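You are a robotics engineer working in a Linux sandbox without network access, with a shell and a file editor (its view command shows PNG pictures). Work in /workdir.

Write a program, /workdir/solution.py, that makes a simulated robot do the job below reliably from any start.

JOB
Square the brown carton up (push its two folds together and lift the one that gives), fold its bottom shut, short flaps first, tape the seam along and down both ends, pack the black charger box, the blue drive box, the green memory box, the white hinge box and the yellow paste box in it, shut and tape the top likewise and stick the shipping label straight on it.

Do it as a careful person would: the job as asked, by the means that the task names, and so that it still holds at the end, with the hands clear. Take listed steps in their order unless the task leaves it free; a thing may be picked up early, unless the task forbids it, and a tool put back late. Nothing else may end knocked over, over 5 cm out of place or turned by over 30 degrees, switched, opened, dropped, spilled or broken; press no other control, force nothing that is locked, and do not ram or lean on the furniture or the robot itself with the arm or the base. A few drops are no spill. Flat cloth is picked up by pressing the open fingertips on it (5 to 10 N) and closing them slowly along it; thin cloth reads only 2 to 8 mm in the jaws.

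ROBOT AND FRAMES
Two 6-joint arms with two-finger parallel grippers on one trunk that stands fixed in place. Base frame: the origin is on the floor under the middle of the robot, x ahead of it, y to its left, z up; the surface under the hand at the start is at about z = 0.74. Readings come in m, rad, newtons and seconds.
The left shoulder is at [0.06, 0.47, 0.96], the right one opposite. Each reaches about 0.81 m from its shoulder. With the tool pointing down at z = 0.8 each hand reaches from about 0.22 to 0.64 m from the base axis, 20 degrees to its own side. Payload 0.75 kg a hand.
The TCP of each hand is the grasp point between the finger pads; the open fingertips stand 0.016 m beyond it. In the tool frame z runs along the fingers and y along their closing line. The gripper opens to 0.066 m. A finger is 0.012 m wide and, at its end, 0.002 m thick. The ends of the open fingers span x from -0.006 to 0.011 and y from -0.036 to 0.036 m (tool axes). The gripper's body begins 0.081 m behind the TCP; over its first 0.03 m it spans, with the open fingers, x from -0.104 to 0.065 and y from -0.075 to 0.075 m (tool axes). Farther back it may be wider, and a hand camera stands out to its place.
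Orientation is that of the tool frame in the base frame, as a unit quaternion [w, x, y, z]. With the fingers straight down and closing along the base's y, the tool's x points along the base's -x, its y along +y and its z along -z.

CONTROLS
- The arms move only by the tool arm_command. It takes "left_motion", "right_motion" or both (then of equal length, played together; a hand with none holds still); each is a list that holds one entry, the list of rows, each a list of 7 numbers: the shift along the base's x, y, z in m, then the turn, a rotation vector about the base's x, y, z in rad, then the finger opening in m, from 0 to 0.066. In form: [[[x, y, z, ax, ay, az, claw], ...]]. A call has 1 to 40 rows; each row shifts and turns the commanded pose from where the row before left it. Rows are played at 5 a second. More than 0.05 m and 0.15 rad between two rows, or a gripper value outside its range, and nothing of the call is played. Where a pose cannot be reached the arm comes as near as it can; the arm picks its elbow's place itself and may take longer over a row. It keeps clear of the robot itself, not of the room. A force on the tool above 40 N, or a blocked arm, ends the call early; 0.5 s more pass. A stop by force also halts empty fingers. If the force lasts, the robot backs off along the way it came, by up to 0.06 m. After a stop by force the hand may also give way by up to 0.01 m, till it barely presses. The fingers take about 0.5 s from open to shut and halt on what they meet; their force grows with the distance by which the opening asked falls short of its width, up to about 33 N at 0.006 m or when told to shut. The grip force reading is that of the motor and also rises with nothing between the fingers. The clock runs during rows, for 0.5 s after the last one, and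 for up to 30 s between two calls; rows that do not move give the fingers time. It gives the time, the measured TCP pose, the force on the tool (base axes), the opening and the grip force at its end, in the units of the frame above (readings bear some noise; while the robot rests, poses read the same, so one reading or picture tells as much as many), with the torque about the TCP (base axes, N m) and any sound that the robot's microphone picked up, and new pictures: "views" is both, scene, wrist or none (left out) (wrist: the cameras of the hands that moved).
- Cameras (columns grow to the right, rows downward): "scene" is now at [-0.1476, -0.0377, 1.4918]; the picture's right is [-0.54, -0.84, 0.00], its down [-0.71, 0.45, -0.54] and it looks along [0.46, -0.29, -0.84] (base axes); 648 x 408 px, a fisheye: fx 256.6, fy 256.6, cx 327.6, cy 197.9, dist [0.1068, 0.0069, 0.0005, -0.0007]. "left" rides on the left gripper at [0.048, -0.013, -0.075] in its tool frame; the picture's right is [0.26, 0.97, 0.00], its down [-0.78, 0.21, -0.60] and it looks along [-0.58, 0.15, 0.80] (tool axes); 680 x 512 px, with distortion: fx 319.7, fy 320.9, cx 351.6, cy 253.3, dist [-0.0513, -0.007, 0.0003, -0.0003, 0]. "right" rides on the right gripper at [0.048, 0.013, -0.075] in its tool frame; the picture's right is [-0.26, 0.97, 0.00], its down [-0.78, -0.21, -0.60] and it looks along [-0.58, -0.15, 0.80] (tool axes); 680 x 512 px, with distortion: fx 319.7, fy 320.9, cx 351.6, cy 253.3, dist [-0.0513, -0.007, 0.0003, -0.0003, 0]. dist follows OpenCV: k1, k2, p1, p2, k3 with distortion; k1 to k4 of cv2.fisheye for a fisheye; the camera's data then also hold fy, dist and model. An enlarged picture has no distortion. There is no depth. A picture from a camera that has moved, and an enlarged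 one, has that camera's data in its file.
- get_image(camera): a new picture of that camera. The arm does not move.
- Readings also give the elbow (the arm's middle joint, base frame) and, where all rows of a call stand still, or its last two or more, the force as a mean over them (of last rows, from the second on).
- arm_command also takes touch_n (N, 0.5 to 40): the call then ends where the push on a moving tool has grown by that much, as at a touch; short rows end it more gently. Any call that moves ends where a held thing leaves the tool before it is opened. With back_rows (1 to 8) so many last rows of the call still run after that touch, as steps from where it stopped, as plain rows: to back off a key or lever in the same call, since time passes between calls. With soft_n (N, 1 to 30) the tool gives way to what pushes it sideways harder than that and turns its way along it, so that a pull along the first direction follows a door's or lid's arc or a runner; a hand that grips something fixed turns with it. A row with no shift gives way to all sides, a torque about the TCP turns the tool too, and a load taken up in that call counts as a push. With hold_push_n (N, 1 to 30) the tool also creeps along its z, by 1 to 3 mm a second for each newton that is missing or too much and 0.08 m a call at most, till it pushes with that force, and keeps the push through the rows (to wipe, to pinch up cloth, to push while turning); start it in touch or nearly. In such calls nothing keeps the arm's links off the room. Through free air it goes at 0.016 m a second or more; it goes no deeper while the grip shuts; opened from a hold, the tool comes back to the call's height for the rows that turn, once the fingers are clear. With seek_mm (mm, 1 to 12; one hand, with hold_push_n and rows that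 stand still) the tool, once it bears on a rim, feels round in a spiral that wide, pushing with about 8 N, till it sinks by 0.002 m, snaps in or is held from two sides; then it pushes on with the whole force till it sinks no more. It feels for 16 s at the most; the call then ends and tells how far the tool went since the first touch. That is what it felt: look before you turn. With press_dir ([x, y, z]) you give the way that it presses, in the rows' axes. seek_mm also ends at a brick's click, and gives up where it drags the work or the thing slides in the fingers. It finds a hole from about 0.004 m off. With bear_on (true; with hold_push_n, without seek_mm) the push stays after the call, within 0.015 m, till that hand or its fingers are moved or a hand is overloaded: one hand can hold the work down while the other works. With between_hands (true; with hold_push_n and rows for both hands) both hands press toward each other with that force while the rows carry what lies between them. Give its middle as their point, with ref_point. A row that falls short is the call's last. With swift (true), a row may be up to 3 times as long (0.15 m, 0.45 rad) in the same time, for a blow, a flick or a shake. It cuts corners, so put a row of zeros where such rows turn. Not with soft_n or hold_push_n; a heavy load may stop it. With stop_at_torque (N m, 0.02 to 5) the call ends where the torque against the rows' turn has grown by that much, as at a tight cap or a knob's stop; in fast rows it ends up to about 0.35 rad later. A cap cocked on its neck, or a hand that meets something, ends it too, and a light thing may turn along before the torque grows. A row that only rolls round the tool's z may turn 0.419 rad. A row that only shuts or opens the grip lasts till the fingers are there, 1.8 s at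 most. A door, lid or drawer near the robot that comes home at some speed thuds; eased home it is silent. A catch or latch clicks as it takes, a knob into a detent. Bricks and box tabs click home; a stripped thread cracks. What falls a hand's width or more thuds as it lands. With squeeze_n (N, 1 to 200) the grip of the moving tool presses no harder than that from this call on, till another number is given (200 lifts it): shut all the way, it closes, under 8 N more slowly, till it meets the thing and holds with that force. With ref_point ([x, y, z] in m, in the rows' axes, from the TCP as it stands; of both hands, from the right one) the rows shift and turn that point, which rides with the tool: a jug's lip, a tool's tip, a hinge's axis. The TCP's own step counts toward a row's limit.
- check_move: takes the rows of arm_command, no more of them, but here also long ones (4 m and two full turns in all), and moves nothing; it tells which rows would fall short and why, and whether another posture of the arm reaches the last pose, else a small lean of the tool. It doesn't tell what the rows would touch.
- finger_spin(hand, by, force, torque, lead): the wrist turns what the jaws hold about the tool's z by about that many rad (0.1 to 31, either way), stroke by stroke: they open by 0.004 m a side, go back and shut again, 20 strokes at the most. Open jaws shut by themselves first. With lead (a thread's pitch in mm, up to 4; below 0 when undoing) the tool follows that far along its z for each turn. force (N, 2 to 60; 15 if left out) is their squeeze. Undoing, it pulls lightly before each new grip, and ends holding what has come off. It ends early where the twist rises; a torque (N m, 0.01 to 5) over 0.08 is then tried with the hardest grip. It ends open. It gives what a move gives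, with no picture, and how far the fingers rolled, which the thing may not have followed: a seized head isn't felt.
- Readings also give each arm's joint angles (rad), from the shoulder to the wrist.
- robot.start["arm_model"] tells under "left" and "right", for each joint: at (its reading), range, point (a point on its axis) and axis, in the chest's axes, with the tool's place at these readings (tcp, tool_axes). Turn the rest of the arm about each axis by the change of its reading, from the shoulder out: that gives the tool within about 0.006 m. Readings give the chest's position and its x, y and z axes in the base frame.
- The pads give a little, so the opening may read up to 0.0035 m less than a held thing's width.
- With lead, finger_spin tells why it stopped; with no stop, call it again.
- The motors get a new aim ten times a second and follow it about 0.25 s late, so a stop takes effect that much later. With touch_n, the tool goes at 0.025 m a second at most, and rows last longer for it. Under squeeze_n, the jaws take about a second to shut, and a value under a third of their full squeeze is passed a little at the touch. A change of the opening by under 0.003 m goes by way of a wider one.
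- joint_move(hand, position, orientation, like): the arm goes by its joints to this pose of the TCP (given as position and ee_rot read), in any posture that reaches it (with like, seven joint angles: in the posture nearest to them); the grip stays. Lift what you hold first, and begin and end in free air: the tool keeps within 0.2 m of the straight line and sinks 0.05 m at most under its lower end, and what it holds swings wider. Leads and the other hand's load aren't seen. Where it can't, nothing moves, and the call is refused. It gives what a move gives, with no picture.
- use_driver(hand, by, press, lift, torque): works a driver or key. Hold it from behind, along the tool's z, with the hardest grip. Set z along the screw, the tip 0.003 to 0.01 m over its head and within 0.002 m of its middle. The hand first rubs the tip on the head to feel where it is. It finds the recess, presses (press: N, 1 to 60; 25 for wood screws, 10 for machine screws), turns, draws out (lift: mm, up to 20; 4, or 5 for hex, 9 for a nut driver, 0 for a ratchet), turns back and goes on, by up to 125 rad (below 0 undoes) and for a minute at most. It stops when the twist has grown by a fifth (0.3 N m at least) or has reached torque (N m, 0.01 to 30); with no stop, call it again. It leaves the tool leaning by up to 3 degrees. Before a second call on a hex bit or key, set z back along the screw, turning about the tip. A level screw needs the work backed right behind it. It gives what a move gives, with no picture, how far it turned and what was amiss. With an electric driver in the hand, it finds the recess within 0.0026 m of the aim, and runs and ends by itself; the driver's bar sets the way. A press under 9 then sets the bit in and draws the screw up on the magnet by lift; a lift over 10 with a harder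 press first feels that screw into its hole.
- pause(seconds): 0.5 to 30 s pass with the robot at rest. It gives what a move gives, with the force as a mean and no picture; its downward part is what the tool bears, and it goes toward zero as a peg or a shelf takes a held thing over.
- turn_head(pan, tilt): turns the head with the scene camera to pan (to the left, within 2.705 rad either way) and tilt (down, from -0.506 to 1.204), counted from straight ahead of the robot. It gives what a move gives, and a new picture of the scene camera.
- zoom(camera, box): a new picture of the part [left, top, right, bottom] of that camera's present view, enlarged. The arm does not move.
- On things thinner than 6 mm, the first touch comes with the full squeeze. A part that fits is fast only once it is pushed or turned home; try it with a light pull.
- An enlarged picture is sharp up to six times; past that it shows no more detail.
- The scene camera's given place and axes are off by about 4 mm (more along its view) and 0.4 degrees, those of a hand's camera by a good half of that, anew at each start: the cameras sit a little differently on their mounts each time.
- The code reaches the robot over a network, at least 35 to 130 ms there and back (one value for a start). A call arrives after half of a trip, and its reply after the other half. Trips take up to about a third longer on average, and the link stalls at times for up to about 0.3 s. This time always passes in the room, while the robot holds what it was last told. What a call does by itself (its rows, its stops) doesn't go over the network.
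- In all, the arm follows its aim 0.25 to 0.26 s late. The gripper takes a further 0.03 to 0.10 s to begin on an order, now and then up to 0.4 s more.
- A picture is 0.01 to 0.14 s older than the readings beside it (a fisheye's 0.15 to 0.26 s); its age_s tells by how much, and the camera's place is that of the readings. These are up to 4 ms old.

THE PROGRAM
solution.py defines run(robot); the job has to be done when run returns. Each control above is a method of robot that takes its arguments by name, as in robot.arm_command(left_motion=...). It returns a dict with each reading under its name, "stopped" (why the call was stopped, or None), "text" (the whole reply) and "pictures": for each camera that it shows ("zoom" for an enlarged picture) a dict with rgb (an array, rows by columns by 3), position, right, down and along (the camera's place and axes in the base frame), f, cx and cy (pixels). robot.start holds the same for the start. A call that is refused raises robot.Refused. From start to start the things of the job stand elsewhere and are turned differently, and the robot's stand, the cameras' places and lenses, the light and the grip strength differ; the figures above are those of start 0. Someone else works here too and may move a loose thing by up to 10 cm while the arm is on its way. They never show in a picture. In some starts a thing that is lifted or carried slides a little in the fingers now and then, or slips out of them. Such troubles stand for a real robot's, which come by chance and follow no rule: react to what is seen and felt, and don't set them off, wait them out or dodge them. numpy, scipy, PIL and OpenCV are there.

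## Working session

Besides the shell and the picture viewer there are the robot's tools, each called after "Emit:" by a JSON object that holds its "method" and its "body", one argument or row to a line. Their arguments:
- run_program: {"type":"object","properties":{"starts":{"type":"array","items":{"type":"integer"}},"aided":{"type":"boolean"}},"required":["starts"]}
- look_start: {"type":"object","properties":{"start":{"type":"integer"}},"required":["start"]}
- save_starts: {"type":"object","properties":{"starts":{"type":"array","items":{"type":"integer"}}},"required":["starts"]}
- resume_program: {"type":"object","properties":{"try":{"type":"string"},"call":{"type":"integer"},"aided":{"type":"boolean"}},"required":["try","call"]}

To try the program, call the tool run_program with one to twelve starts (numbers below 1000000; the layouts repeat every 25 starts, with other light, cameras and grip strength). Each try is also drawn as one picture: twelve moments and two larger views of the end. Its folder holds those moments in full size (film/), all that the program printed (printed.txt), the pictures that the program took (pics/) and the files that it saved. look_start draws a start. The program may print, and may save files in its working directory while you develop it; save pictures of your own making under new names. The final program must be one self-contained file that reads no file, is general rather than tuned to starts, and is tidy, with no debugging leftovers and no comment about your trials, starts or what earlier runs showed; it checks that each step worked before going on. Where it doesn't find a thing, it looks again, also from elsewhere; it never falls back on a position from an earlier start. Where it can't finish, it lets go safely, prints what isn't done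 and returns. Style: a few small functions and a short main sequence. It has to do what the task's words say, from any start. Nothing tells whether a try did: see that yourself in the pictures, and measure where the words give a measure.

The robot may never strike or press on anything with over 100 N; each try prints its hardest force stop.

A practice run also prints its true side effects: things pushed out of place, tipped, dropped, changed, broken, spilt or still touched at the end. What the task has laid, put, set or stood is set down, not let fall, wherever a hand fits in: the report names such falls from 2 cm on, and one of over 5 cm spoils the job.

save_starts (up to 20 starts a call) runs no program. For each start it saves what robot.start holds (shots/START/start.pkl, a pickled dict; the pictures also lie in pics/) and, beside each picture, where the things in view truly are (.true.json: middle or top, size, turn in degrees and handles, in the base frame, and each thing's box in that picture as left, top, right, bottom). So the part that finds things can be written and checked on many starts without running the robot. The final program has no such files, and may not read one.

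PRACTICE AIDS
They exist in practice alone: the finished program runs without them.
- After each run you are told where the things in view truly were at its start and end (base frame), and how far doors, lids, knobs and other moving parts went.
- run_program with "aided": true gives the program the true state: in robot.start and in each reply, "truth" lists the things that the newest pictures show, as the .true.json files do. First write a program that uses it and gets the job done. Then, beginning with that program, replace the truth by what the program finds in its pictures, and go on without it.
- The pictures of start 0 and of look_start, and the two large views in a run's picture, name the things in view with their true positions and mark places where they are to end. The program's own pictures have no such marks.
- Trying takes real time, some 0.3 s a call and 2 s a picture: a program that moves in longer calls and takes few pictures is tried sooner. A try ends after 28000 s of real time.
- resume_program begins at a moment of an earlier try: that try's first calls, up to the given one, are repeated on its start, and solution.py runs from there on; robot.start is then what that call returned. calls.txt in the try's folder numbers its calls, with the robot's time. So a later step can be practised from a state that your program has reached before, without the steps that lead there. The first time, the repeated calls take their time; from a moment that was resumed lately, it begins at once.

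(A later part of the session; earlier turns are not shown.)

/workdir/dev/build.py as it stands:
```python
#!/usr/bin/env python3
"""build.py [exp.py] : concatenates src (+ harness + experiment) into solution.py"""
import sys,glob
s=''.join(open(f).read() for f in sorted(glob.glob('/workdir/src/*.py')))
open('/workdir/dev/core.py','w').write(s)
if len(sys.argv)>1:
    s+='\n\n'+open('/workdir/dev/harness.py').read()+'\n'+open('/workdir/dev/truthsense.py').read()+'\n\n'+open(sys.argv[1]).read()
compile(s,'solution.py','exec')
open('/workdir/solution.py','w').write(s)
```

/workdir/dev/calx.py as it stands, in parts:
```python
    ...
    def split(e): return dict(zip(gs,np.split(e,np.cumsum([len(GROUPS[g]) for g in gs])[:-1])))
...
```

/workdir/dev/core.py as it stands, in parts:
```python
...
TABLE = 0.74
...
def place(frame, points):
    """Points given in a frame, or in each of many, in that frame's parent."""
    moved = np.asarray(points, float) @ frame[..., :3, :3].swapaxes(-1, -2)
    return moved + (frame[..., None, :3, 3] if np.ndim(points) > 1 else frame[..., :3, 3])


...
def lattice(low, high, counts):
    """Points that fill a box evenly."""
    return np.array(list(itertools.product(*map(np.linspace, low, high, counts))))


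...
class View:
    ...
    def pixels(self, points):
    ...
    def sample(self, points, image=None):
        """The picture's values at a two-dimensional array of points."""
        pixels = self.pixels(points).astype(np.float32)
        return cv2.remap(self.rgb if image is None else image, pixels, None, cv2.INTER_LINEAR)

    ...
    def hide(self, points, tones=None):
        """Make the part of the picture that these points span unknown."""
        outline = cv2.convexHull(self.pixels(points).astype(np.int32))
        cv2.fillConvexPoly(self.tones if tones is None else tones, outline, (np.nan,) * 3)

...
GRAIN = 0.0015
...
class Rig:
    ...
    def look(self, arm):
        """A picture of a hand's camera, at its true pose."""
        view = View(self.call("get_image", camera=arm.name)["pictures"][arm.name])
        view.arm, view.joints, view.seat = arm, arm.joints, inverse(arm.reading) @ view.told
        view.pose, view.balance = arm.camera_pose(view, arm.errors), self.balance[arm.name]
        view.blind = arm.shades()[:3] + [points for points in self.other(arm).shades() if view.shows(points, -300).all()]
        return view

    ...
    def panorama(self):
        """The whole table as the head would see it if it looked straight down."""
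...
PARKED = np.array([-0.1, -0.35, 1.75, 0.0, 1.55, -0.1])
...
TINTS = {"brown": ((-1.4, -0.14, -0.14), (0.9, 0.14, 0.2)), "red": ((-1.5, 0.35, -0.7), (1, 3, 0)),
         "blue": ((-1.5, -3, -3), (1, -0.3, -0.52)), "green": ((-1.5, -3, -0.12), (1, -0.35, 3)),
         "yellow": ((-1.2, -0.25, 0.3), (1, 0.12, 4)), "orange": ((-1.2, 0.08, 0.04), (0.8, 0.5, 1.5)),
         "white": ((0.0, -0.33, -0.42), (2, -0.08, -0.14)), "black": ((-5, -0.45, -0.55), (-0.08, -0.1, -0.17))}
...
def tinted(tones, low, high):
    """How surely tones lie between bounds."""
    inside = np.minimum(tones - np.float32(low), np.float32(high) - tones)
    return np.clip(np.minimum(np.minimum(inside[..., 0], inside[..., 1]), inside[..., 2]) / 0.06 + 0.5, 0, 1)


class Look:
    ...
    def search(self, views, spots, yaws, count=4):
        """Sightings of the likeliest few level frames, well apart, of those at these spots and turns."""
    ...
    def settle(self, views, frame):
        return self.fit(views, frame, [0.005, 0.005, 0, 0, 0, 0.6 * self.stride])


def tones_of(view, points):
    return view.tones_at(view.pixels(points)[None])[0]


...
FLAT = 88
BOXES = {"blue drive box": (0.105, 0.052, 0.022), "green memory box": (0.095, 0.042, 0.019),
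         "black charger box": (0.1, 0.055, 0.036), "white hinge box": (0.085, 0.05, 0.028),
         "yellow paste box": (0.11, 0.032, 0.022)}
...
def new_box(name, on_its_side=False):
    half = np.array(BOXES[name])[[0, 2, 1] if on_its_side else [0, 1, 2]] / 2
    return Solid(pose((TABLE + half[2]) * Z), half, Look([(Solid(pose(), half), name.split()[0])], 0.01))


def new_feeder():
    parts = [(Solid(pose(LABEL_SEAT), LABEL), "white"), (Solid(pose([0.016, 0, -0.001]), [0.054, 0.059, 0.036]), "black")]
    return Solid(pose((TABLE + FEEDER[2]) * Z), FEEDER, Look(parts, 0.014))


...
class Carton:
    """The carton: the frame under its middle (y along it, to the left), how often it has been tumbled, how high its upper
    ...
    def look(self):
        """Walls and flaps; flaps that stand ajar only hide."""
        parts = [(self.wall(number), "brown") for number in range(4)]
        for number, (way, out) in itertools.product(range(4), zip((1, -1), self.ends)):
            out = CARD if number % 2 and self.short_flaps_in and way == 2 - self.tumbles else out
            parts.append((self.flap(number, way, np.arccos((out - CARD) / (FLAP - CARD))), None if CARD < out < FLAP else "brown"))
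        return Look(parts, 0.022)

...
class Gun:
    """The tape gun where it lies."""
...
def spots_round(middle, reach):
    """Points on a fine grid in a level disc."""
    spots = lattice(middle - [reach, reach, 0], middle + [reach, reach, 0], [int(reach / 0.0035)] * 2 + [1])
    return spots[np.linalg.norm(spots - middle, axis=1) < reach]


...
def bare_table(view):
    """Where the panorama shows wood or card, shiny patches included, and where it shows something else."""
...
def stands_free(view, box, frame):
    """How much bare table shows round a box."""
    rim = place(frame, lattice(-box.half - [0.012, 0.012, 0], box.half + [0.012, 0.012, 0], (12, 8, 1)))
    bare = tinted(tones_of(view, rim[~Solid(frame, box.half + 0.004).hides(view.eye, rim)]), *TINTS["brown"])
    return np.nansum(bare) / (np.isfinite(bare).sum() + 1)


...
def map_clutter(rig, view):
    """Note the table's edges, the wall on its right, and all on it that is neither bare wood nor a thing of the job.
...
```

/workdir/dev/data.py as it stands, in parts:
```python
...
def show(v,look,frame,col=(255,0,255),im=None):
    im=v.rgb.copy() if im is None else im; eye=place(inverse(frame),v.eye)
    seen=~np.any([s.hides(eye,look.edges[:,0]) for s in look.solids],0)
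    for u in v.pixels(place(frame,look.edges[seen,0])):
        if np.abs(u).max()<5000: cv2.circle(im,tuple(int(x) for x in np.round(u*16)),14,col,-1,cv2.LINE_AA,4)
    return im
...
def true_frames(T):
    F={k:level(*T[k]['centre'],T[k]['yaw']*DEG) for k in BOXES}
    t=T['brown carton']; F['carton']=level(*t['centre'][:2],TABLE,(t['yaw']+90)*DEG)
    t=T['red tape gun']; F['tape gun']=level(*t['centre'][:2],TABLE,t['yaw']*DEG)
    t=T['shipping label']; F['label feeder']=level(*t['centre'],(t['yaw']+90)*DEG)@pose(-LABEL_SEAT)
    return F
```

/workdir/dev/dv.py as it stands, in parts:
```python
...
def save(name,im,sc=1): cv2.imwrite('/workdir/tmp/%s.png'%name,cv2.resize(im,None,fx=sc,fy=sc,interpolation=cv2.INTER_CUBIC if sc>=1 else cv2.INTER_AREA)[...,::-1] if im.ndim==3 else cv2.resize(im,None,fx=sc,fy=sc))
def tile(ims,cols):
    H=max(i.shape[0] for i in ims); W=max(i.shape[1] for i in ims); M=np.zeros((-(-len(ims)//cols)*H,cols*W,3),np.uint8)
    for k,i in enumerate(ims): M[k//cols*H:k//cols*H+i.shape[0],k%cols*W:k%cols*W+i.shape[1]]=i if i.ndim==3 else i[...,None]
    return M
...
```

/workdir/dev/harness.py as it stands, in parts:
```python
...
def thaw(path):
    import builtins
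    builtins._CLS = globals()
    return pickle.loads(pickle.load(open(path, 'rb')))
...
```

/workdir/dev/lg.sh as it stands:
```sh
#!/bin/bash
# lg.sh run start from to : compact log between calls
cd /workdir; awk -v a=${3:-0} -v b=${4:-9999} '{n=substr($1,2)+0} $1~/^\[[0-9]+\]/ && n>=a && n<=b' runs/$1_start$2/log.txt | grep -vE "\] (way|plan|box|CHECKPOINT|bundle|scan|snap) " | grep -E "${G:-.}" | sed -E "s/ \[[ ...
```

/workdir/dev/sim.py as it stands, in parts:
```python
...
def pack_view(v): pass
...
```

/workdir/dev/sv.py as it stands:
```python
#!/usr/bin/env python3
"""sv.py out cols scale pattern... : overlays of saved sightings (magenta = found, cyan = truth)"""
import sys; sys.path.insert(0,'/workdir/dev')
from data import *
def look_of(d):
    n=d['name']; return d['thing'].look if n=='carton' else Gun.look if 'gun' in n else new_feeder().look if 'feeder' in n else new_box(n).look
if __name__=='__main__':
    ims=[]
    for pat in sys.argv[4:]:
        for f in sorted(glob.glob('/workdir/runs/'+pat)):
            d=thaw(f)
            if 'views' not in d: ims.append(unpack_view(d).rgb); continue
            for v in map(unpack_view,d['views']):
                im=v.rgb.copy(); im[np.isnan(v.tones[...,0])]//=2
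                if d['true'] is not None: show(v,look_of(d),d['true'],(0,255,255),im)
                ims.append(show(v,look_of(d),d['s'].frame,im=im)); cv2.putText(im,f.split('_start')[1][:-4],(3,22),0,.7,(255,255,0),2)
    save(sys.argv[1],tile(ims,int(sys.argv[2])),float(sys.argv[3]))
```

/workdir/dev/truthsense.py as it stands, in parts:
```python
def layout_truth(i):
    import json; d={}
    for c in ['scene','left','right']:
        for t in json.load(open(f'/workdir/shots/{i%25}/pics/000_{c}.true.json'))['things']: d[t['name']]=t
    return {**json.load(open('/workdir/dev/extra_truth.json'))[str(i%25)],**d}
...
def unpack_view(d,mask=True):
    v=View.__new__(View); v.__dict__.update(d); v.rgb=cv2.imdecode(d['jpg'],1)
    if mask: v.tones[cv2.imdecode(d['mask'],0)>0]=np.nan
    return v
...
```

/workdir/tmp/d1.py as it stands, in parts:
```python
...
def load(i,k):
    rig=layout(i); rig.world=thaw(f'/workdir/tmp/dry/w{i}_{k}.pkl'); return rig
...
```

```bash
cd /workdir; cat runs/073_start72/pics/035_zoom.json; echo; ls runs/073_start72/pics | grep zoom.png | head -20 | tr '\n' ' '; for r in runs/07[013]_start*; do echo -n "$r: "; ls $r/pics | grep -E '^0(3[4-9]|4[0-9])_(zoom|scene).png' | cut -c1-3,5 | tr '\n' ' '; echo; done | head -40; cat dev/dv.py | head -40
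```

```text
{"position": [-0.1283, -0.0077, 1.503], "right": [-0.098, -0.9952, 0.0], "down": [-0.7474, 0.0736, -0.6603], "along": [0.6571, -0.0647, -0.751], "f": 1962.6, "cx": 4.2, "cy": 639.1, "age_s": 0.193}
035_zoom.png 036_zoom.png 037_zoom.png 038_zoom.png 039_zoom.png 040_zoom.png 042_zoom.png 043_zoom.png 044_zoom.png 045_zoom.png 046_zoom.png 047_zoom.png 048_zoom.png 049_zoom.png 055_zoom.png 074_zoom.png 075_zoom.png 076_zoom.png 087_zoom.png 103_zoom.png runs/070_start10: 034s 035z 036z 037z 038z 039z 040z 042z 043z 044z 045z 046z 047z 048z 
runs/070_start12: 034s 035z 036z 037z 038z 039z 040z 042z 043z 044z 045z 046z 047z 048z 
runs/070_start14: 035s 036z 037z 038z 039z 040z 041z 043z 044z 045z 046z 047z 048z 049z 
runs/070_start18: 034s 035z 036z 037z 038z 039z 040z 042z 043z 044z 045z 046z 047z 048z 
runs/070_start19: 034s 035z 036z 037z 038z 039z 040z 042z 043z 044z 045z 046z 047z 048z 
runs/070_start2: 034s 035z 036z 037z 038z 039z 040z 042z 043z 044z 045z 046z 047z 048z 
runs/070_start20: 034s 035z 036z 037z 038z 039z 040z 042z 043z 044z 045z 046z 047z 048z 
runs/070_start21: 034s 035z 036z 037z 038z 039z 040z 042z 043z 044z 045z 046z 047z 048z 
runs/070_start24: 034s 035z 036z 037z 038z 039z 040z 042z 043z 044z 045z 046z 047z 048z 
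runs/070_start3: 034s 035z 036z 037z 038z 039z 040z 042z 043z 044z 045z 046z 047z 048z 
runs/070_start5: 035s 036z 037z 038z 039z 040z 041z 043z 044z 045z 046z 047z 048z 049z 
runs/070_start6: 035s 036z 037z 038z 039z 040z 041z 043z 044z 045z 046z 047z 048z 049z 
runs/071_start30: 034s 035z 036z 037z 038z 039z 040z 042z 043z 044z 045z 046z 047z 048z 049z 
runs/071_start32: 034s 035z 036z 037z 038z 039z 040z 042z 043z 044z 045z 046z 047z 048z 049z 
runs/071_start33: 035s 036z 037z 038z 039z 040z 041z 043z 044z 045z 046z 047z 048z 049z 
runs/071_start36: 035s 036z 037z 038z 039z 040z 041z 043z 044z 045z 046z 047z 048z 049z 
runs/071_start37: 035s 036z 037z 038z 039z 040z 041z 043z 044z 045z 046z 047z 048z 049z 
runs/071_start39: 034s 035z 036z 037z 038z 039z 040z 042z 043z 044z 045z 046z 047z 048z 049z 
runs/071_start44: 034s 035z 036z 037z 038z 039z 040z 042z 043z 044z 045z 046z 047z 048z 049z 
runs/071_start45: 034s 035z 036z 037z 038z 039z 040z 042z 043z 044z 045z 046z 047z 048z 049z 
runs/071_start46: 035s 036z 037z 038z 039z 040z 041z 043z 044z 045z 046z 047z 048z 049z 
runs/071_start47: 034s 035z 036z 037z 038z 039z 040z 042z 043z 044z 045z 046z 047z 048z 049z 
runs/071_start48: 035s 036z 037z 038z 039z 040z 041z 043z 044z 045z 046z 047z 048z 049z 
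runs/071_start49: 034s 035z 036z 037z 038z 039z 040z 042z 043z 044z 045z 046z 047z 048z 049z 
runs/073_start51: 034s 035z 036z 037z 038z 039z 040z 042z 043z 044z 045z 046z 047z 048z 049z 
runs/073_start56: 034s 035z 036z 037z 038z 039z 040z 042z 043z 044z 045z 046z 047z 048z 049z 
runs/073_start58: 034s 035z 036z 037z 038z 039z 040z 042z 043z 044z 045z 046z 047z 048z 049z 
runs/073_start59: 035s 036z 037z 038z 039z 040z 041z 043z 044z 045z 046z 047z 048z 049z 
runs/073_start61: 034s 035z 036z 037z 038z 039z 040z 042z 043z 044z 045z 046z 047z 048z 049z 
runs/073_start63: 034s 035z 036z 037z 038z 039z 040z 042z 043z 044z 045z 046z 047z 048z 049z 
runs/073_start64: 034s 035z 036z 037z 038z 039z 040z 042z 043z 044z 045z 046z 047z 048z 049z 
runs/073_start66: 035s 036z 037z 038z 039z 040z 041z 043z 044z 045z 046z 047z 048z 049z 
runs/073_start69: 035s 036z 037z 038z 039z 040z 041z 043z 044z 045z 046z 047z 048z 049z 
runs/073_start71: 034s 035z 036z 037z 038z 039z 040z 042z 043z 044z 045z 046z 047z 048z 049z 
runs/073_start72: 034s 035z 036z 037z 038z 039z 040z 042z 043z 044z 045z 046z 047z 048z 049z 
runs/073_start73: 034s 035z 036z 037z 038z 039z 040z 042z 043z 044z 045z 046z 047z 048z 049z 
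"""offline helpers: from dv import *"""
import sys,glob,json,pickle,builtins,os,types
_src=open('/workdir/dev/core.py').read()+open('/workdir/dev/harness.py').read()+open('/workdir/dev/truthsense.py').read()
exec(compile(_src,'core','exec'),globals())
def note(*a): print(*[round(x,4) if isinstance(x,float) else x for x in a])
def keep(*a): pass
def ld(pat):
    f=sorted(glob.glob('/workdir/runs/'+pat)); return thaw(f[-1])
def draw(v,pts,col=(255,0,255),im=None,closed=True):
    im=v.rgb.copy() if im is None else im
    cv2.polylines(im,[np.round(v.pixels(np.array(pts))*16).astype(np.int32)],closed,col,1,cv2.LINE_AA,4); return im
def save(name,im,sc=1): cv2.imwrite('/workdir/tmp/%s.png'%name,cv2.resize(im,None,fx=sc,fy=sc,interpolation=cv2.INTER_CUBIC if sc>=1 else cv2.INTER_AREA)[...,::-1] if im.ndim==3 else cv2.resize(im,None,fx=sc,fy=sc))
def tile(ims,cols):
    H=max(i.shape[0] for i in ims); W=max(i.shape[1] for i in ims); M=np.zeros((-(-len(ims)//cols)*H,cols*W,3),np.uint8)
    for k,i in enumerate(ims): M[k//cols*H:k//cols*H+i.shape[0],k%cols*W:k%cols*W+i.shape[1]]=i if i.ndim==3 else i[...,None]
    return M
def truth0(i):
    d={}
    for c in ['scene','left','right']:
        for t in json.load(open(f'/workdir/shots/{i%25}/pics/000_{c}.true.json'))['things']: d[t['name']]=t
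    return d
def topface(t):
    return place(pose(t['centre'],turn(Z*t['yaw']*DEG)),np.array([[1,1,1],[1,-1,1],[-1,-1,1],[-1,1,1]])*np.array(t['size'])/2)
def tri(obs):
    A=np.zeros((3,3)); b=np.zeros(3)
    for v,u in obs:
        r=v.rays(np.array(u,float)); M=np.eye(3)-np.outer(r,r); A+=M; b+=M@v.eye
    p=np.linalg.solve(A,b); return p,[float(np.round(np.linalg.norm(v.pixels(p)-u),1)) for v,u in obs]
def ortho(v,F,xr,yr,z,res=0.0005):
    xs=np.arange(*xr,res); ys=np.arange(yr[1],yr[0],-res)
    return v.sample(place(F,np.stack([*np.meshgrid(xs,ys),np.full((len(ys),len(xs)),z)],-1)))
def scatter(x,y,xr,yr,c=None,size=(560,420),grid=(0.1,0.1)):
    W,H=size; im=np.full((H,W,3),255,np.uint8); u=(np.array(x)-xr[0])/(xr[1]-xr[0])*W; v=H-(np.array(y)-yr[0])/(yr[1]-yr[0])*H
    for g in np.arange(np.ceil(xr[0]/grid[0])*grid[0],xr[1],grid[0]): k=int((g-xr[0])/(xr[1]-xr[0])*W); cv2.line(im,(k,0),(k,H),(220,220,220)); cv2.putText(im,'%.3g'%round(g,5),(k,H-4),0,0.35,(0,0,0))
    for g in np.arange(np.ceil(yr[0]/grid[1])*grid[1],yr[1],grid[1]): k=int(H-(g-yr[0])/(yr[1]-yr[0])*H); cv2.line(im,(0,k),(W,k),(220,220,220)); cv2.putText(im,'%.3g'%round(g,5),(2,k),0,0.35,(0,0,0))
    cols=cv2.applyColorMap((np.clip(np.zeros(len(u)) if c is None else c,0,1)*255).astype(np.uint8)[:,None],cv2.COLORMAP_JET)[:,0,::-1]
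    for a,b,k in zip(u,v,cols): cv2.circle(im,(int(np.clip(a,-9,W+9)),int(np.clip(b,-9,H+9))),1,tuple(map(int,k)),-1)
    return im
def pic(path,rig=None):
    d=json.load(open(path[:-4]+'.json')); d['rgb']=cv2.imread(path)[...,::-1]; v=View(d)
```

```bash
cd /workdir; sed -n 40,50p dev/dv.py; cat > tmp/p1.py <<'EOF'
"""panorama of a run, rebuilt from its pics"""
import sys; sys.path.insert(0,'/workdir/dev')
from data import *
def run_pano(d):
    p='/workdir/tmp/rp_%s.pkl'%os.path.basename(d)
    if not os.path.exists(p):
        rig=thaw(d+'/ck_%d.pkl'%min(int(f.split('_')[-1][:-4]) for f in glob.glob(d+'/ck_*.pkl')))
        z=sorted(glob.glob(d+'/pics/*_zoom.png'))[5:13]; it=iter(z)
        for a in rig.arms: a.joints=a.plan=PARKED.copy()
        def call(control,**k):
            f=next(it); j=json.load(open(f[:-4]+'.json')); j['rgb']=cv2.imread(f)[...,::-1]; return {'pictures':{'zoom':j}}
        rig.call=call; v=rig.panorama(); pickle.dump(pack_view(v),open(p,'wb'))
    v=unpack_view(pickle.load(open(p,'rb'))); v.arm=None
    return v,true_frames(layout_truth(int(d.split('start')[1])))
RUNS=sorted(glob.glob('/workdir/runs/07[013]_start*'))
if __name__=='__main__':
    ims=[]
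    for a in sys.argv[2:]:
        v,F=run_pano('/workdir/runs/'+a); n=[k for k in BOXES if k.startswith(sys.argv[1])][0]
        im=v.rgb.copy(); u=v.pixels(F[n][:3,3]).astype(int); 
        for m in (im,show(v,new_box(n).look,F[n])):
            c=np.pad(m,((100,100),(100,100),(0,0)))[u[1]:u[1]+200,u[0]:u[0]+200][::-1,::-1]; ims.append(cv2.resize(c,None,fx=2,fy=2))
        print(a,new_box(n).look.settle([v],F[n])[:2])
    save('a',tile(ims,4))
EOF
python3 dev/build.py >/dev/null; python3 tmp/p1.py white 073_start72 071_start47 073_start51 070_start12
```

```text
    d=json.load(open(path[:-4]+'.json')); d['rgb']=cv2.imread(path)[...,::-1]; v=View(d)
    if rig is not None and 'zoom' in path: v.pose=v.told@pose(rig.head_errors[:3],turn(rig.head_errors[3:]))
    return v
def wire(v,s,col=(255,0,255),im=None):
    c=s.corners; im=v.rgb.copy() if im is None else im
    for a,b in itertools.combinations(range(8),2):
        if bin(a^b).count('1')==1: draw(v,np.linspace(c[a],c[b],8),col,im,False)
    return im
073_start72 (np.float32(0.27734914), np.float64(0.46250575383504233))
071_start47 (np.float32(0.2696028), np.float64(0.4542430241902669))
073_start51 (np.float32(0.20362036), np.float64(0.39020176591544314))
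070_start12 (np.float32(0.22803397), np.float64(0.4171409606933594))
```

View /workdir/tmp/a.png

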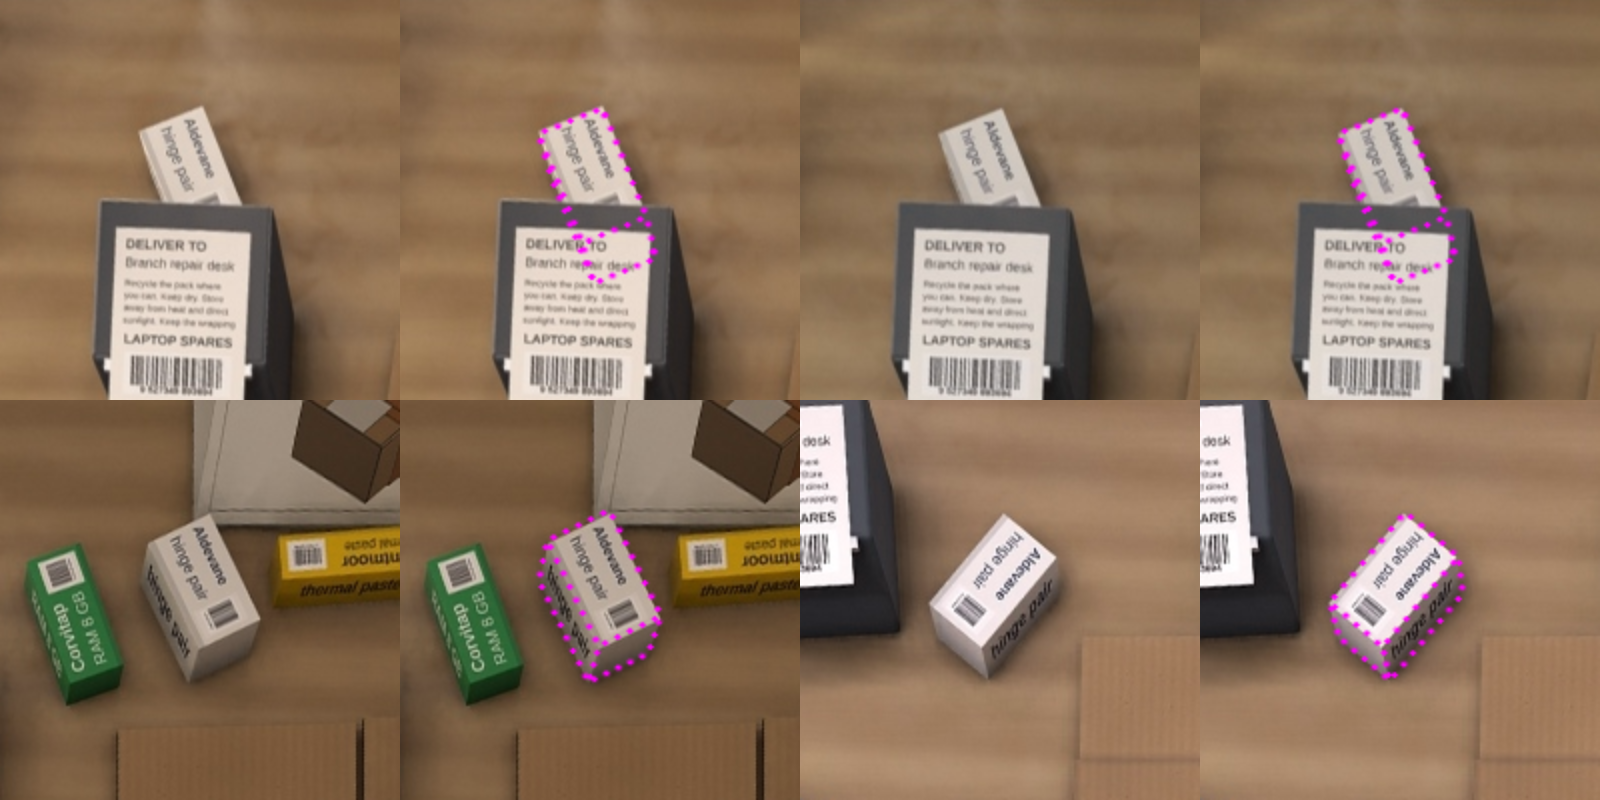

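```bash
cd /workdir; cat > tmp/p2.py <<'EOF'
import sys; sys.path.insert(0,'/workdir/tmp')
from p1 import *
def filled(view,box,frame,tint):
    top=place(frame,lattice(-box.half*[.8,.75,-1],box.half*[.8,.75,1],(12,6,1)))
    t=tinted(tones_of(view,top),*TINTS[tint]); return np.nansum(t)/(np.isfinite(t).sum()+1)
def go(d,names):
    v,F=run_pano(d)
    f=new_feeder(); f.frame=F['label feeder']; v.hide(f.corners)
    g=Gun(); g.frame=F['tape gun']; v.hide(g.corners); v.hide(Carton(F['carton'],lean=FLAT).corners)
    for name in sorted(BOXES, key=lambda name: name.startswith(("black", "white"))):
        thing=new_box(name); tint=name.split()[0]
        if tint in names:
            mark=BOXES[name][2]/2*Z
            spots, wood = spots_round(np.r_[F['carton'][:2,3], thing.frame[2, 3]], .47), bare_table(v)[0]
            near = lambda found, size: v.sample(spots[None] + mark, cv2.blur(np.float32(found), (int(size / GRAIN),) * 2))[0]
            likely = (near(tinted(v.tones, *TINTS[tint]) > 0.5, 0.06) > 0.08) & (near(wood, 0.12) > 0.15)
            print(d[-11:],tint,likely.sum())
            for s in thing.look.search([v], spots[likely], (-np.pi/2,np.pi/2), 10):
                print('   ',s.frame[:2,3],'%.2f %.2f free %.2f fill %.2f'%(*s[:2],stands_free(v,thing,s.frame),filled(v,thing,s.frame,tint)),'TRUE' if np.linalg.norm(s.frame[:3,3]-F[name][:3,3])<.01 else '')
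        thing.frame=F[name]; v.hide(thing.corners)
if __name__=='__main__':
    for a in sys.argv[2:]: go('/workdir/runs/'+a,sys.argv[1].split(','))
EOF
python3 tmp/p2.py white 073_start72 071_start47 073_start51
```

```text
073_start72 white 1932
    [0.719 0.211] 0.21 0.55 free 0.90 fill 0.98 TRUE
    [0.522 0.385] 0.14 0.32 free 0.45 fill 0.71 
    [0.503 0.393] 0.15 0.33 free 0.19 fill 0.40 
    [0.45  0.375] 0.04 0.21 free 0.42 fill 0.24 
    [0.504 0.406] 0.15 0.33 free 0.11 fill 0.51 
    [0.222 0.229] 0.11 0.35 free 0.00 fill 0.54 
    [0.413 0.384] 0.15 0.33 free 0.91 fill 0.24 
    [0.502 0.378] 0.13 0.31 free 0.56 fill 0.40 
    [0.486 0.383] 0.13 0.31 free 0.50 fill 0.19 
    [0.48  0.378] 0.16 0.34 free 0.55 fill 0.16 
071_start47 white 2000
    [0.717 0.211] 0.21 0.54 free 0.90 fill 0.98 TRUE
    [0.522 0.395] 0.15 0.33 free 0.39 fill 0.69 
    [0.502 0.393] 0.13 0.31 free 0.20 fill 0.39 
    [0.503 0.406] 0.15 0.34 free 0.11 fill 0.50 
    [0.505 0.39 ] 0.10 0.28 free 0.29 fill 0.42 
    [0.479 0.378] 0.15 0.33 free 0.53 fill 0.14 
    [0.486 0.397] 0.14 0.32 free 0.39 fill 0.29 
    [0.434 0.378] 0.16 0.34 free 0.57 fill 0.13 
    [0.221 0.228] 0.11 0.36 free 0.00 fill 0.56 
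    [0.41  0.391] 0.09 0.26 free 0.56 fill 0.24 
073_start51 white 1430
    [ 0.652 -0.243] 0.11 0.30 free 0.39 fill 0.49 
    [0.47  0.141] 0.25 0.44 free 0.36 fill 0.75 
    [ 0.636 -0.216] 0.20 0.39 free 0.95 fill 0.99 TRUE
    [0.36  0.141] 0.20 0.38 free 0.71 fill 0.24 
    [ 0.652 -0.27 ] 0.14 0.35 free 0.39 fill 0.14 
    [0.447 0.142] 0.18 0.37 free 0.36 fill 0.30 
    [ 0.669 -0.229] 0.06 0.23 free 0.45 fill 0.80 
    [0.36  0.142] 0.20 0.39 free 0.71 fill 0.24 
    [ 0.651 -0.242] 0.14 0.35 free 0.57 fill 0.51 
    [ 0.659 -0.221] 0.13 0.32 free 0.40 fill 0.67 
```

```bash
cd /workdir; cat > tmp/p3.py <<'EOF'
import sys; sys.path.insert(0,'/workdir/tmp')
from p2 import *
res=collections.defaultdict(list)
for f in sorted(glob.glob('/workdir/runs/07[013]_start*/*_see*.pkl')):
    c=f.split('_')[-1][:-4]
    if c not in ('blue','green','black','white','yellow'): continue
    d=thaw(f); b=new_box(d['name'],abs(d['s'].frame[2,3]-TABLE-BOXES[d['name']][2]/2)>.002)
    err=np.linalg.norm(d['true'][:3,3]-d['s'].frame[:3,3]) if d['true'] is not None else -1
    ts=[]
    for v in map(unpack_view,d['views']):
        top=place(d['s'].frame,lattice(-b.half*[.8,.75,-1],b.half*[.8,.75,1],(12,6,1))); ts.append(tinted(tones_of(v,top),*TINTS[c]))
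    t=np.hstack(ts); fill=(np.nansum(t)+2)/(np.isfinite(t).sum()+4)
    res[c,err<.008].append(fill)
    if (err<.008 and fill<.6) or err>.008: print(f[14:],'%.3f fill %.2f n %d share %.2f'%(err,fill,np.isfinite(t).sum(),d['s'].share),''.join(v['arm'][0] if v['arm'] else 'h' for v in d['views']))
for k,v in sorted(res.items()): print(k,len(v),np.percentile(v,[0,2,10,50,90]))
EOF
python3 tmp/p3.py
```

```text
070_start10/313_see54_yellow.pkl 0.002 fill 0.50 n 0 share 0.41 r
070_start10/320_see56_yellow.pkl 0.069 fill 0.50 n 0 share 0.40 r
070_start10/336_see61_yellow.pkl 0.056 fill 0.50 n 0 share 0.38 r
070_start24/414_see84_black.pkl 0.011 fill 0.59 n 48 share 0.54 l
070_start24/421_see86_black.pkl 0.003 fill 0.58 n 61 share 0.48 l
071_start32/225_see33_blue.pkl 0.052 fill 0.06 n 32 share 0.37 l
071_start32/301_see55_black.pkl 0.030 fill 0.73 n 47 share 0.38 l
071_start32/307_see57_black.pkl 0.043 fill 0.37 n 59 share 0.41 l
071_start36/418_see67_green.pkl 0.343 fill 0.50 n 0 share 0.00 l
071_start36/419_see68_green.pkl 0.158 fill 0.50 n 0 share 0.00 lh
071_start36/422_see69_green.pkl 0.095 fill 0.50 n 0 share 0.00 lhl
071_start36/425_see70_green.pkl 0.096 fill 0.50 n 0 share 0.00 lhlr
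071_start36/428_see71_green.pkl 0.067 fill 0.39 n 72 share 0.12 lhlrl
071_start36/431_see72_green.pkl 0.104 fill 0.03 n 72 share 0.06 lhlrlr
071_start36/434_see73_green.pkl 0.076 fill 0.11 n 145 share 0.08 lhlrlrl
071_start36/437_see74_green.pkl 0.074 fill 0.12 n 195 share 0.09 lhlrlrlr
071_start36/443_see76_green.pkl 0.254 fill 0.18 n 7 share 0.00 h
071_start36/446_see77_green.pkl 0.082 fill 0.07 n 72 share 0.07 hl
071_start36/449_see78_green.pkl 0.305 fill 0.04 n 42 share 0.00 hlr
071_start36/452_see79_green.pkl 0.312 fill 0.02 n 82 share 0.00 hlrl
071_start36/455_see80_green.pkl 0.392 fill 0.01 n 138 share 0.00 hlrlr
071_start36/458_see81_green.pkl 0.386 fill 0.01 n 159 share 0.00 hlrlrl
071_start36/461_see82_green.pkl 0.376 fill 0.01 n 231 share 0.00 hlrlrlr
071_start36/463_see84_green.pkl 0.254 fill 0.18 n 7 share 0.00 h
071_start36/466_see85_green.pkl 0.080 fill 0.05 n 72 share 0.08 hl
071_start36/469_see86_green.pkl 0.328 fill 0.04 n 43 share 0.00 hlr
071_start36/472_see87_green.pkl 0.338 fill 0.03 n 72 share 0.00 hlrl
071_start36/475_see88_green.pkl 0.087 fill 0.05 n 216 share 0.07 hlrlr
071_start36/478_see89_green.pkl 0.379 fill 0.01 n 205 share 0.00 hlrlrl
071_start36/481_see90_green.pkl 0.377 fill 0.01 n 235 share 0.00 hlrlrlr
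071_start36/483_see92_green.pkl 0.254 fill 0.18 n 7 share 0.00 h
071_start36/486_see93_green.pkl 0.079 fill 0.06 n 72 share 0.08 hl
071_start36/489_see94_green.pkl 0.319 fill 0.05 n 39 share 0.00 hlr
071_start36/492_see95_green.pkl 0.308 fill 0.02 n 78 share 0.00 hlrl
071_start36/495_see96_green.pkl 0.391 fill 0.01 n 143 share 0.00 hlrlr
071_start36/498_see97_green.pkl 0.386 fill 0.01 n 167 share 0.00 hlrlrl
071_start36/501_see98_green.pkl 0.377 fill 0.01 n 231 share 0.00 hlrlrlr
071_start44/395_see76_yellow.pkl 0.008 fill 0.96 n 144 share 0.53 rh
071_start44/400_see79_yellow.pkl 0.013 fill 0.80 n 72 share 0.45 r
071_start44/410_see82_yellow.pkl 0.012 fill 0.80 n 70 share 0.46 r
071_start44/420_see85_yellow.pkl 0.015 fill 0.49 n 61 share 0.37 r
071_start44/431_see89_yellow.pkl 0.021 fill 0.37 n 59 share 0.38 r
071_start49/351_see62_black.pkl 0.015 fill 0.71 n 27 share 0.42 l
073_start51/278_see48_blue.pkl 0.001 fill 0.55 n 27 share 0.63 l
073_start51/283_see49_blue.pkl 0.001 fill 0.55 n 27 share 0.65 l
073_start51/388_see79_black.pkl 0.008 fill 0.71 n 72 share 0.42 h
073_start66/357_see64_yellow.pkl 0.040 fill 0.50 n 0 share 0.00 h
073_start72/352_see65_white.pkl 0.325 fill 0.30 n 72 share 0.28 h
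073_start72/355_see66_white.pkl 0.355 fill 0.30 n 144 share 0.37 hl
073_start72/357_see67_white.pkl 0.347 fill 0.25 n 62 share 0.38 l
073_start72/358_see68_white.pkl 0.350 fill 0.22 n 131 share 0.32 lh
073_start72/364_see69_white.pkl 0.442 fill 0.03 n 56 share 0.25 l
073_start72/365_see70_white.pkl 0.516 fill 0.78 n 60 share 0.41 lh
073_start72/368_see72_white.pkl 0.516 fill 0.79 n 60 share 0.38 h
073_start72/370_see73_white.pkl 0.547 fill 0.97 n 72 share 0.30 l
073_start72/371_see74_white.pkl 0.528 fill 0.81 n 121 share 0.33 lh
073_start72/377_see76_white.pkl 0.516 fill 0.78 n 60 share 0.37 h
073_start72/379_see77_white.pkl 0.538 fill 0.97 n 72 share 0.29 l
073_start72/380_see78_white.pkl 0.551 fill 0.83 n 85 share 0.34 lh
073_start72/386_see80_white.pkl 0.516 fill 0.78 n 60 share 0.39 h
073_start72/388_see81_white.pkl 0.556 fill 0.96 n 63 share 0.27 l
073_start72/389_see82_white.pkl 0.549 fill 0.76 n 91 share 0.33 lh
073_start72/395_see84_white.pkl 0.516 fill 0.78 n 60 share 0.39 h
073_start72/397_see85_white.pkl 0.554 fill 0.97 n 66 share 0.28 l
073_start72/398_see86_white.pkl 0.552 fill 0.79 n 82 share 0.33 lh
073_start73/329_see58_black.pkl 0.010 fill 0.69 n 31 share 0.41 l
073_start73/335_see60_black.pkl 0.007 fill 0.54 n 38 share 0.38 l
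('black', np.False_) 6 [0.37  0.392 0.479 0.698 0.718]
('black', np.True_) 189 [0.541 0.65  0.691 0.766 0.832]
('blue', np.False_) 1 [0.056 0.056 0.056 0.056 0.056]
('blue', np.True_) 179 [0.548 0.656 0.705 0.757 0.79 ]
('green', np.False_) 29 [0.008 0.008 0.009 0.046 0.5  ]
('green', np.True_) 204 [0.601 0.628 0.675 0.722 0.758]
('white', np.False_) 18 [0.033 0.098 0.245 0.781 0.971]
('white', np.True_) 87 [0.913 0.918 0.924 0.947 0.973]
('yellow', np.False_) 8 [0.365 0.382 0.451 0.5   0.851]
('yellow', np.True_) 87 [0.5   0.682 0.781 0.816 0.893]
```

```bash
cd /workdir; dev/lg.sh 073 51 352 392; dev/lg.sh 073 66 343 362
```

```text
[352] STEP 11 pack the black charger box
[353] t825 R p[.522 -.31 1.199] e[-1 0 1] F[0 1 -2] w65.7 
[354] t827 L p[.344 .496 1.115] e[-3 0 -1] F[-1 -1 0] w65.8 R p[.543 -.436 1.23 ] e[2 3 -8] F[0 0 -2] w65.7 
[355] t831 R p[.345 -.502 1.12 ] e[0 0 1] F[1 1 -1] w65.7 
[356] SEE carton h .13 .52 moved -0 9 0 .4 err -4 1 0 .7 lean .0 {rtf: -.0, ftf: .7, btf: .1, rw: 88.1, ltf: -.0, rbf: 89.8, bw: 91.9}
[357] SEE black h .24 .45 moved 1 2 0 .2 err 3 2 -7 .3
[358] t836 L p[.54 .321 .839] e[-2 -1 -1] F[-4 2 1] w65.8 
[359] SEE black l .14 .46 moved -1 -2 0 .0 err 1 -0 -7 .3
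[360] t839 L p[.539 .32 .77 ] e[-1 0 5] F[-2 0 13] w65.8 
[361] t840 L p[.54 .319 .77 ] e[0 0 5] F[-1 0 8] w59.7 {squeeze_n: 200}
[361] TROUBLE the black charger box is not between the fingers
[362] t841 L p[.54 .319 .771] e[0 0 1] F[0 1 2] w58.8 R p[.344 -.502 1.122] e[0 -1 3] F[1 0 0] w65.7 
[363] t843 L p[.54 .319 .771] e[0 0 1] F[-1 0 0] w66.1 {squeeze_n: 200}
[364] t844 L p[.534 .311 .829] e[-1 0 1] F[0 0 -2] w66.1 
[365] t848 L p[.349 .496 1.115] e[1 0 -1] F[3 -1 2] w66.1 
[366] SEE carton h .13 .52 moved 0 -1 0 .3 err -3 -0 0 1.0 lean .0 {rtf: -.0, ftf: .7, btf: .1, rw: 88.1, ltf: -.0, rbf: 89.8, bw: 91.9}
[367] SEE black h .25 .46 moved 3 0 0 .5 err 2 1 -6 .8
[368] t852 L p[.542 .32 .843] e[-1 0 3] F[-4 3 1] w66.1 
[369] SEE black l .13 .44 moved -1 -2 0 .3 err 1 -1 -6 .4
[370] SEE black lh .32 .47 moved 1 2 0 .1 err 3 3 -6 .9
[371] t855 L p[.543 .322 .765] e[-1 1 0] F[-3 0 4] w66.1 
[372] t857 L p[.543 .322 .765] e[-1 1 0] F[-1 -1 6] w59.0 {squeeze_n: 200}
[372] TROUBLE the black charger box is not between the fingers
[373] t858 L p[.543 .322 .765] e[0 0 0] F[0 0 0] w59.0 R p[.344 -.503 1.123] e[-1 -1 4] F[0 0 0] w65.7 
[374] t860 L p[.543 .322 .765] e[0 0 0] F[0 0 0] w65.9 {squeeze_n: 200}
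[375] t861 L p[.537 .314 .823] e[0 0 0] F[1 0 -3] w65.9 
[376] t864 L p[.349 .497 1.117] e[1 0 1] F[3 -1 2] w65.9 
[377] SEE carton h .12 .51 moved -0 0 0 .1 err -3 -0 0 1.1 lean .0 {rtf: -.0, ftf: .7, btf: .1, rw: 88.1, ltf: -.0, rbf: 89.8, bw: 91.9}
[378] SEE black h .25 .45 moved -0 -2 0 .1 err 3 1 -6 .9
[379] t869 L p[.543 .318 .841] e[0 -2 1] F[-4 3 0] w65.9 
[380] SEE black l .14 .46 moved -2 -3 0 .5 err 1 -2 -6 .4
[381] t872 L p[.542 .317 .766] e[0 1 1] F[0 0 1] w65.9 
[382] t873 L p[.542 .317 .765] e[0 1 0] F[1 0 2] w59.0 {squeeze_n: 200}
[382] TROUBLE the black charger box is not between the fingers
[383] t874 L p[.542 .318 .765] e[0 0 0] F[-1 1 -1] w59.0 R p[.344 -.503 1.124] e[-1 -1 5] F[2 0 0] w65.7 
[384] t876 L p[.542 .318 .766] e[0 0 0] F[0 0 -2] w65.9 {squeeze_n: 200}
[385] t877 L p[.538 .309 .825] e[2 0 1] F[2 -1 -2] w65.9 
[386] t880 L p[.349 .496 1.115] e[1 0 -1] F[3 0 2] w65.9 
[387] SEE carton h .13 .52 moved -0 1 0 .1 err -4 0 0 1.0 lean .0 {rtf: -.0, ftf: .7, btf: .1, rw: 88.1, ltf: -.0, rbf: 89.8, bw: 91.9}
[388] SEE black h .22 .42 moved 5 6 0 1.1 err 6 3 -5 1.5
[389] t885 L p[.547 .321 .838] e[0 -2 -2] F[-5 3 0] w65.9 
[390] SEE black l .14 .49 moved -8 -3 0 .0 err -2 -0 -5 1.5
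[391] t888 L p[.54 .319 .767] e[1 0 2] F[2 -1 4] w65.8 
[392] t890 L p[.54 .319 .767] e[1 0 2] F[1 0 6] w55.9 {squeeze_n: 200}
[344] STEP 13 pack the yellow paste box
[345] t751 R p[.346 -.496 1.114] e[0 1 -3] F[-3 1 -3] w65.6 
[346] SEE carton h .11 .47 moved -0 2 0 .1 err 1 1 0 .8 lean .0 {rtf: -.0, ftf: .4, btf: .5, rw: 87.9, ltf: -.0, rbf: 89.8}
[347] SEE yellow h .43 .71 moved -1 -0 0 .7 err 2 0 0 .8
[348] t755 R p[.592 -.323 .832] e[-2 3 -3] F[-7 -2 1] w51.8 
[349] SEE yellow r .35 .69 moved 0 -0 0 .2 err 2 -0 0 .5
[350] t758 R p[.593 -.323 .76 ] e[-1 3 0] F[-3 -1 2] w51.8 
[351] t760 R p[.593 -.323 .759] e[-1 3 -1] F[-3 1 3] w23.7 {squeeze_n: 200}
[351] TROUBLE the yellow paste box is not between the fingers
[352] t761 L p[.344 .499 1.117] e[-3 0 0] F[1 0 0] w66.0 R p[.592 -.324 .76 ] e[-1 -1 0] F[-1 -1 0] w23.7 
[353] t762 R p[.592 -.324 .76 ] e[-1 -1 0] F[-3 -1 0] w35.8 {squeeze_n: 200}
[354] t764 R p[.591 -.315 .818] e[1 -2 0] F[0 1 -3] w35.8 
[355] t767 R p[.346 -.496 1.117] e[0 1 -1] F[4 0 2] w65.9 
[356] SEE carton h .11 .48 moved 0 0 0 .0 err 1 1 0 .8 lean .0 {rtf: -.0, ftf: .4, btf: .5, rw: 87.9, ltf: -.0, rbf: 89.8}
[357] SEE yellow h .00 .00 moved -117 -47 0 73.0 err -37 -15 0 70.4
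[358] t772 R p[.545 -.318 .918] e[0 2 0] F[-7 -2 0] w65.9 
[360] t776 R p[.347 -.494 1.116] e[2 4 -2] F[4 1 2] w65.9 
[360] SEE yellow hr .47 .70 moved -79 -32 0 2.8 err 2 -0 0 .3
[361] t781 R p[.514 -.36 .836] e[-1 -1 1] F[-4 -3 2] w51.6 
[362] SEE yellow r .31 .66 moved 0 -2 0 .3 err 2 -2 0 .0
```

```bash
cd /workdir; python3 dev/sv.py a 3 0.7 '073_start51/357_see*' '073_start51/359_see*' '073_start51/388_see*'; G="black|aside" dev/lg.sh 073 51 0 352; cat runs/073_start51/printed.txt | tail -3
```

```text
[44] aside blue drive box None
[45] SEE black h .23 .45 moved 0 -0 0 .3 err -2 -1 0 .2
[45] aside black charger box [.276 .033 .758]
[47] SEE black l .23 .60 moved 1 0 0 .3 err -1 -1 0 .5
[52] SEE black l .31 .66 moved 2 -2 0 .1 err -1 -0 0 .3
[54] aside blue drive box [.261 .184 .751]
[219] SEE black h .23 .45 moved -1 -0 0 .3 err -2 -1 0 .1
[219] aside black charger box [.533 .319 .758]
[221] SEE black l .16 .51 moved 1 2 0 .6 err -1 1 0 .6
[229] SEE black l .14 .47 moved 7 1 0 2.3 err 1 -0 -7 .2
[352] STEP 11 pack the black charger box
END
```

View /workdir/tmp/a.png

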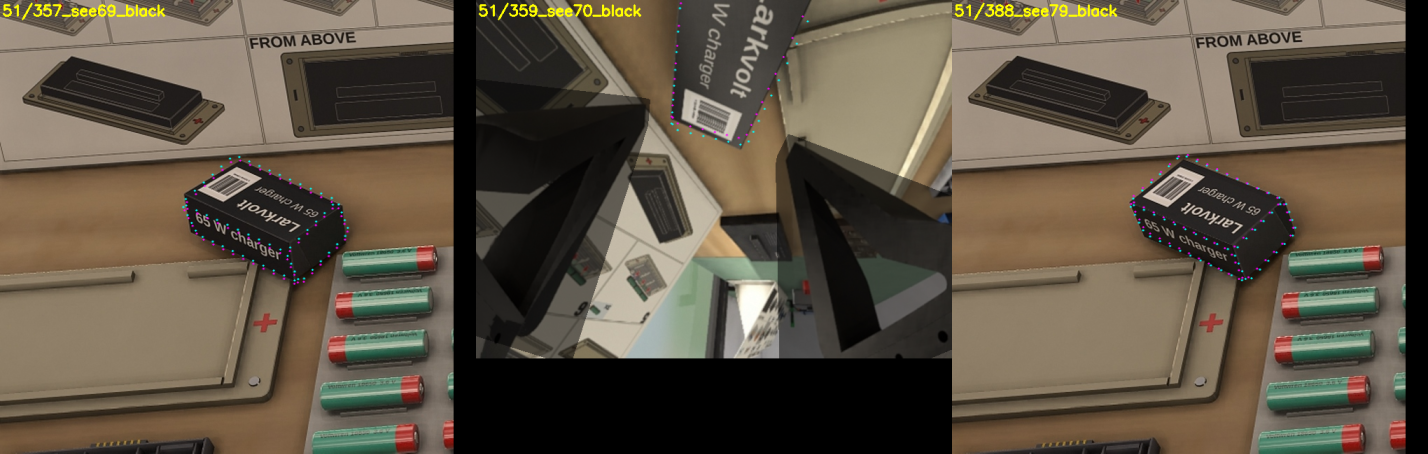

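```bash
cd /workdir; cat > tmp/p4.py <<'EOF'
import sys; sys.path.insert(0,'/workdir/tmp')
from p1 import *
def hidden(d):
    v,F=run_pano(d)
    for n in BOXES: b=new_box(n); b.frame=F[n]; v.hide(b.corners)
    f=new_feeder(); f.frame=F['label feeder']; v.hide(f.corners)
    g=Gun(); g.frame=F['tape gun']; v.hide(g.corners); v.hide(Carton(F['carton'],lean=FLAT).corners)
    return v,F
def draw4(d):
    v,F=hidden(d); rig=type('R',(),{})(); rig.world={}
    map_clutter(rig,v); c=rig.world['clutter']; h=(c.room<0).sum(-1)*c.cell
    im=v.rgb.copy(); H=cv2.resize(h.astype(np.float32),im.shape[1::-1],interpolation=cv2.INTER_NEAREST)
    for lv,col in ((.01,(255,0,255)),(.05,(0,0,255)),(.15,(0,255,255))):
        cs,_=cv2.findContours((H>lv).astype(np.uint8),cv2.RETR_LIST,cv2.CHAIN_APPROX_NONE); cv2.drawContours(im,cs,-1,col,3)
    im=im[::-1,::-1].copy(); cv2.putText(im,d.split('start')[1],(5,50),0,2,(255,0,0),4); return im
if __name__=='__main__':
    s=float(sys.argv[2]); save('a',tile([draw4(d) for a in sys.argv[3:] for d in sorted(glob.glob('/workdir/runs/'+a))],int(sys.argv[1])),s)
EOF
python3 tmp/p4.py 3 0.5 '073_start*'
```

```text
(no output)
```

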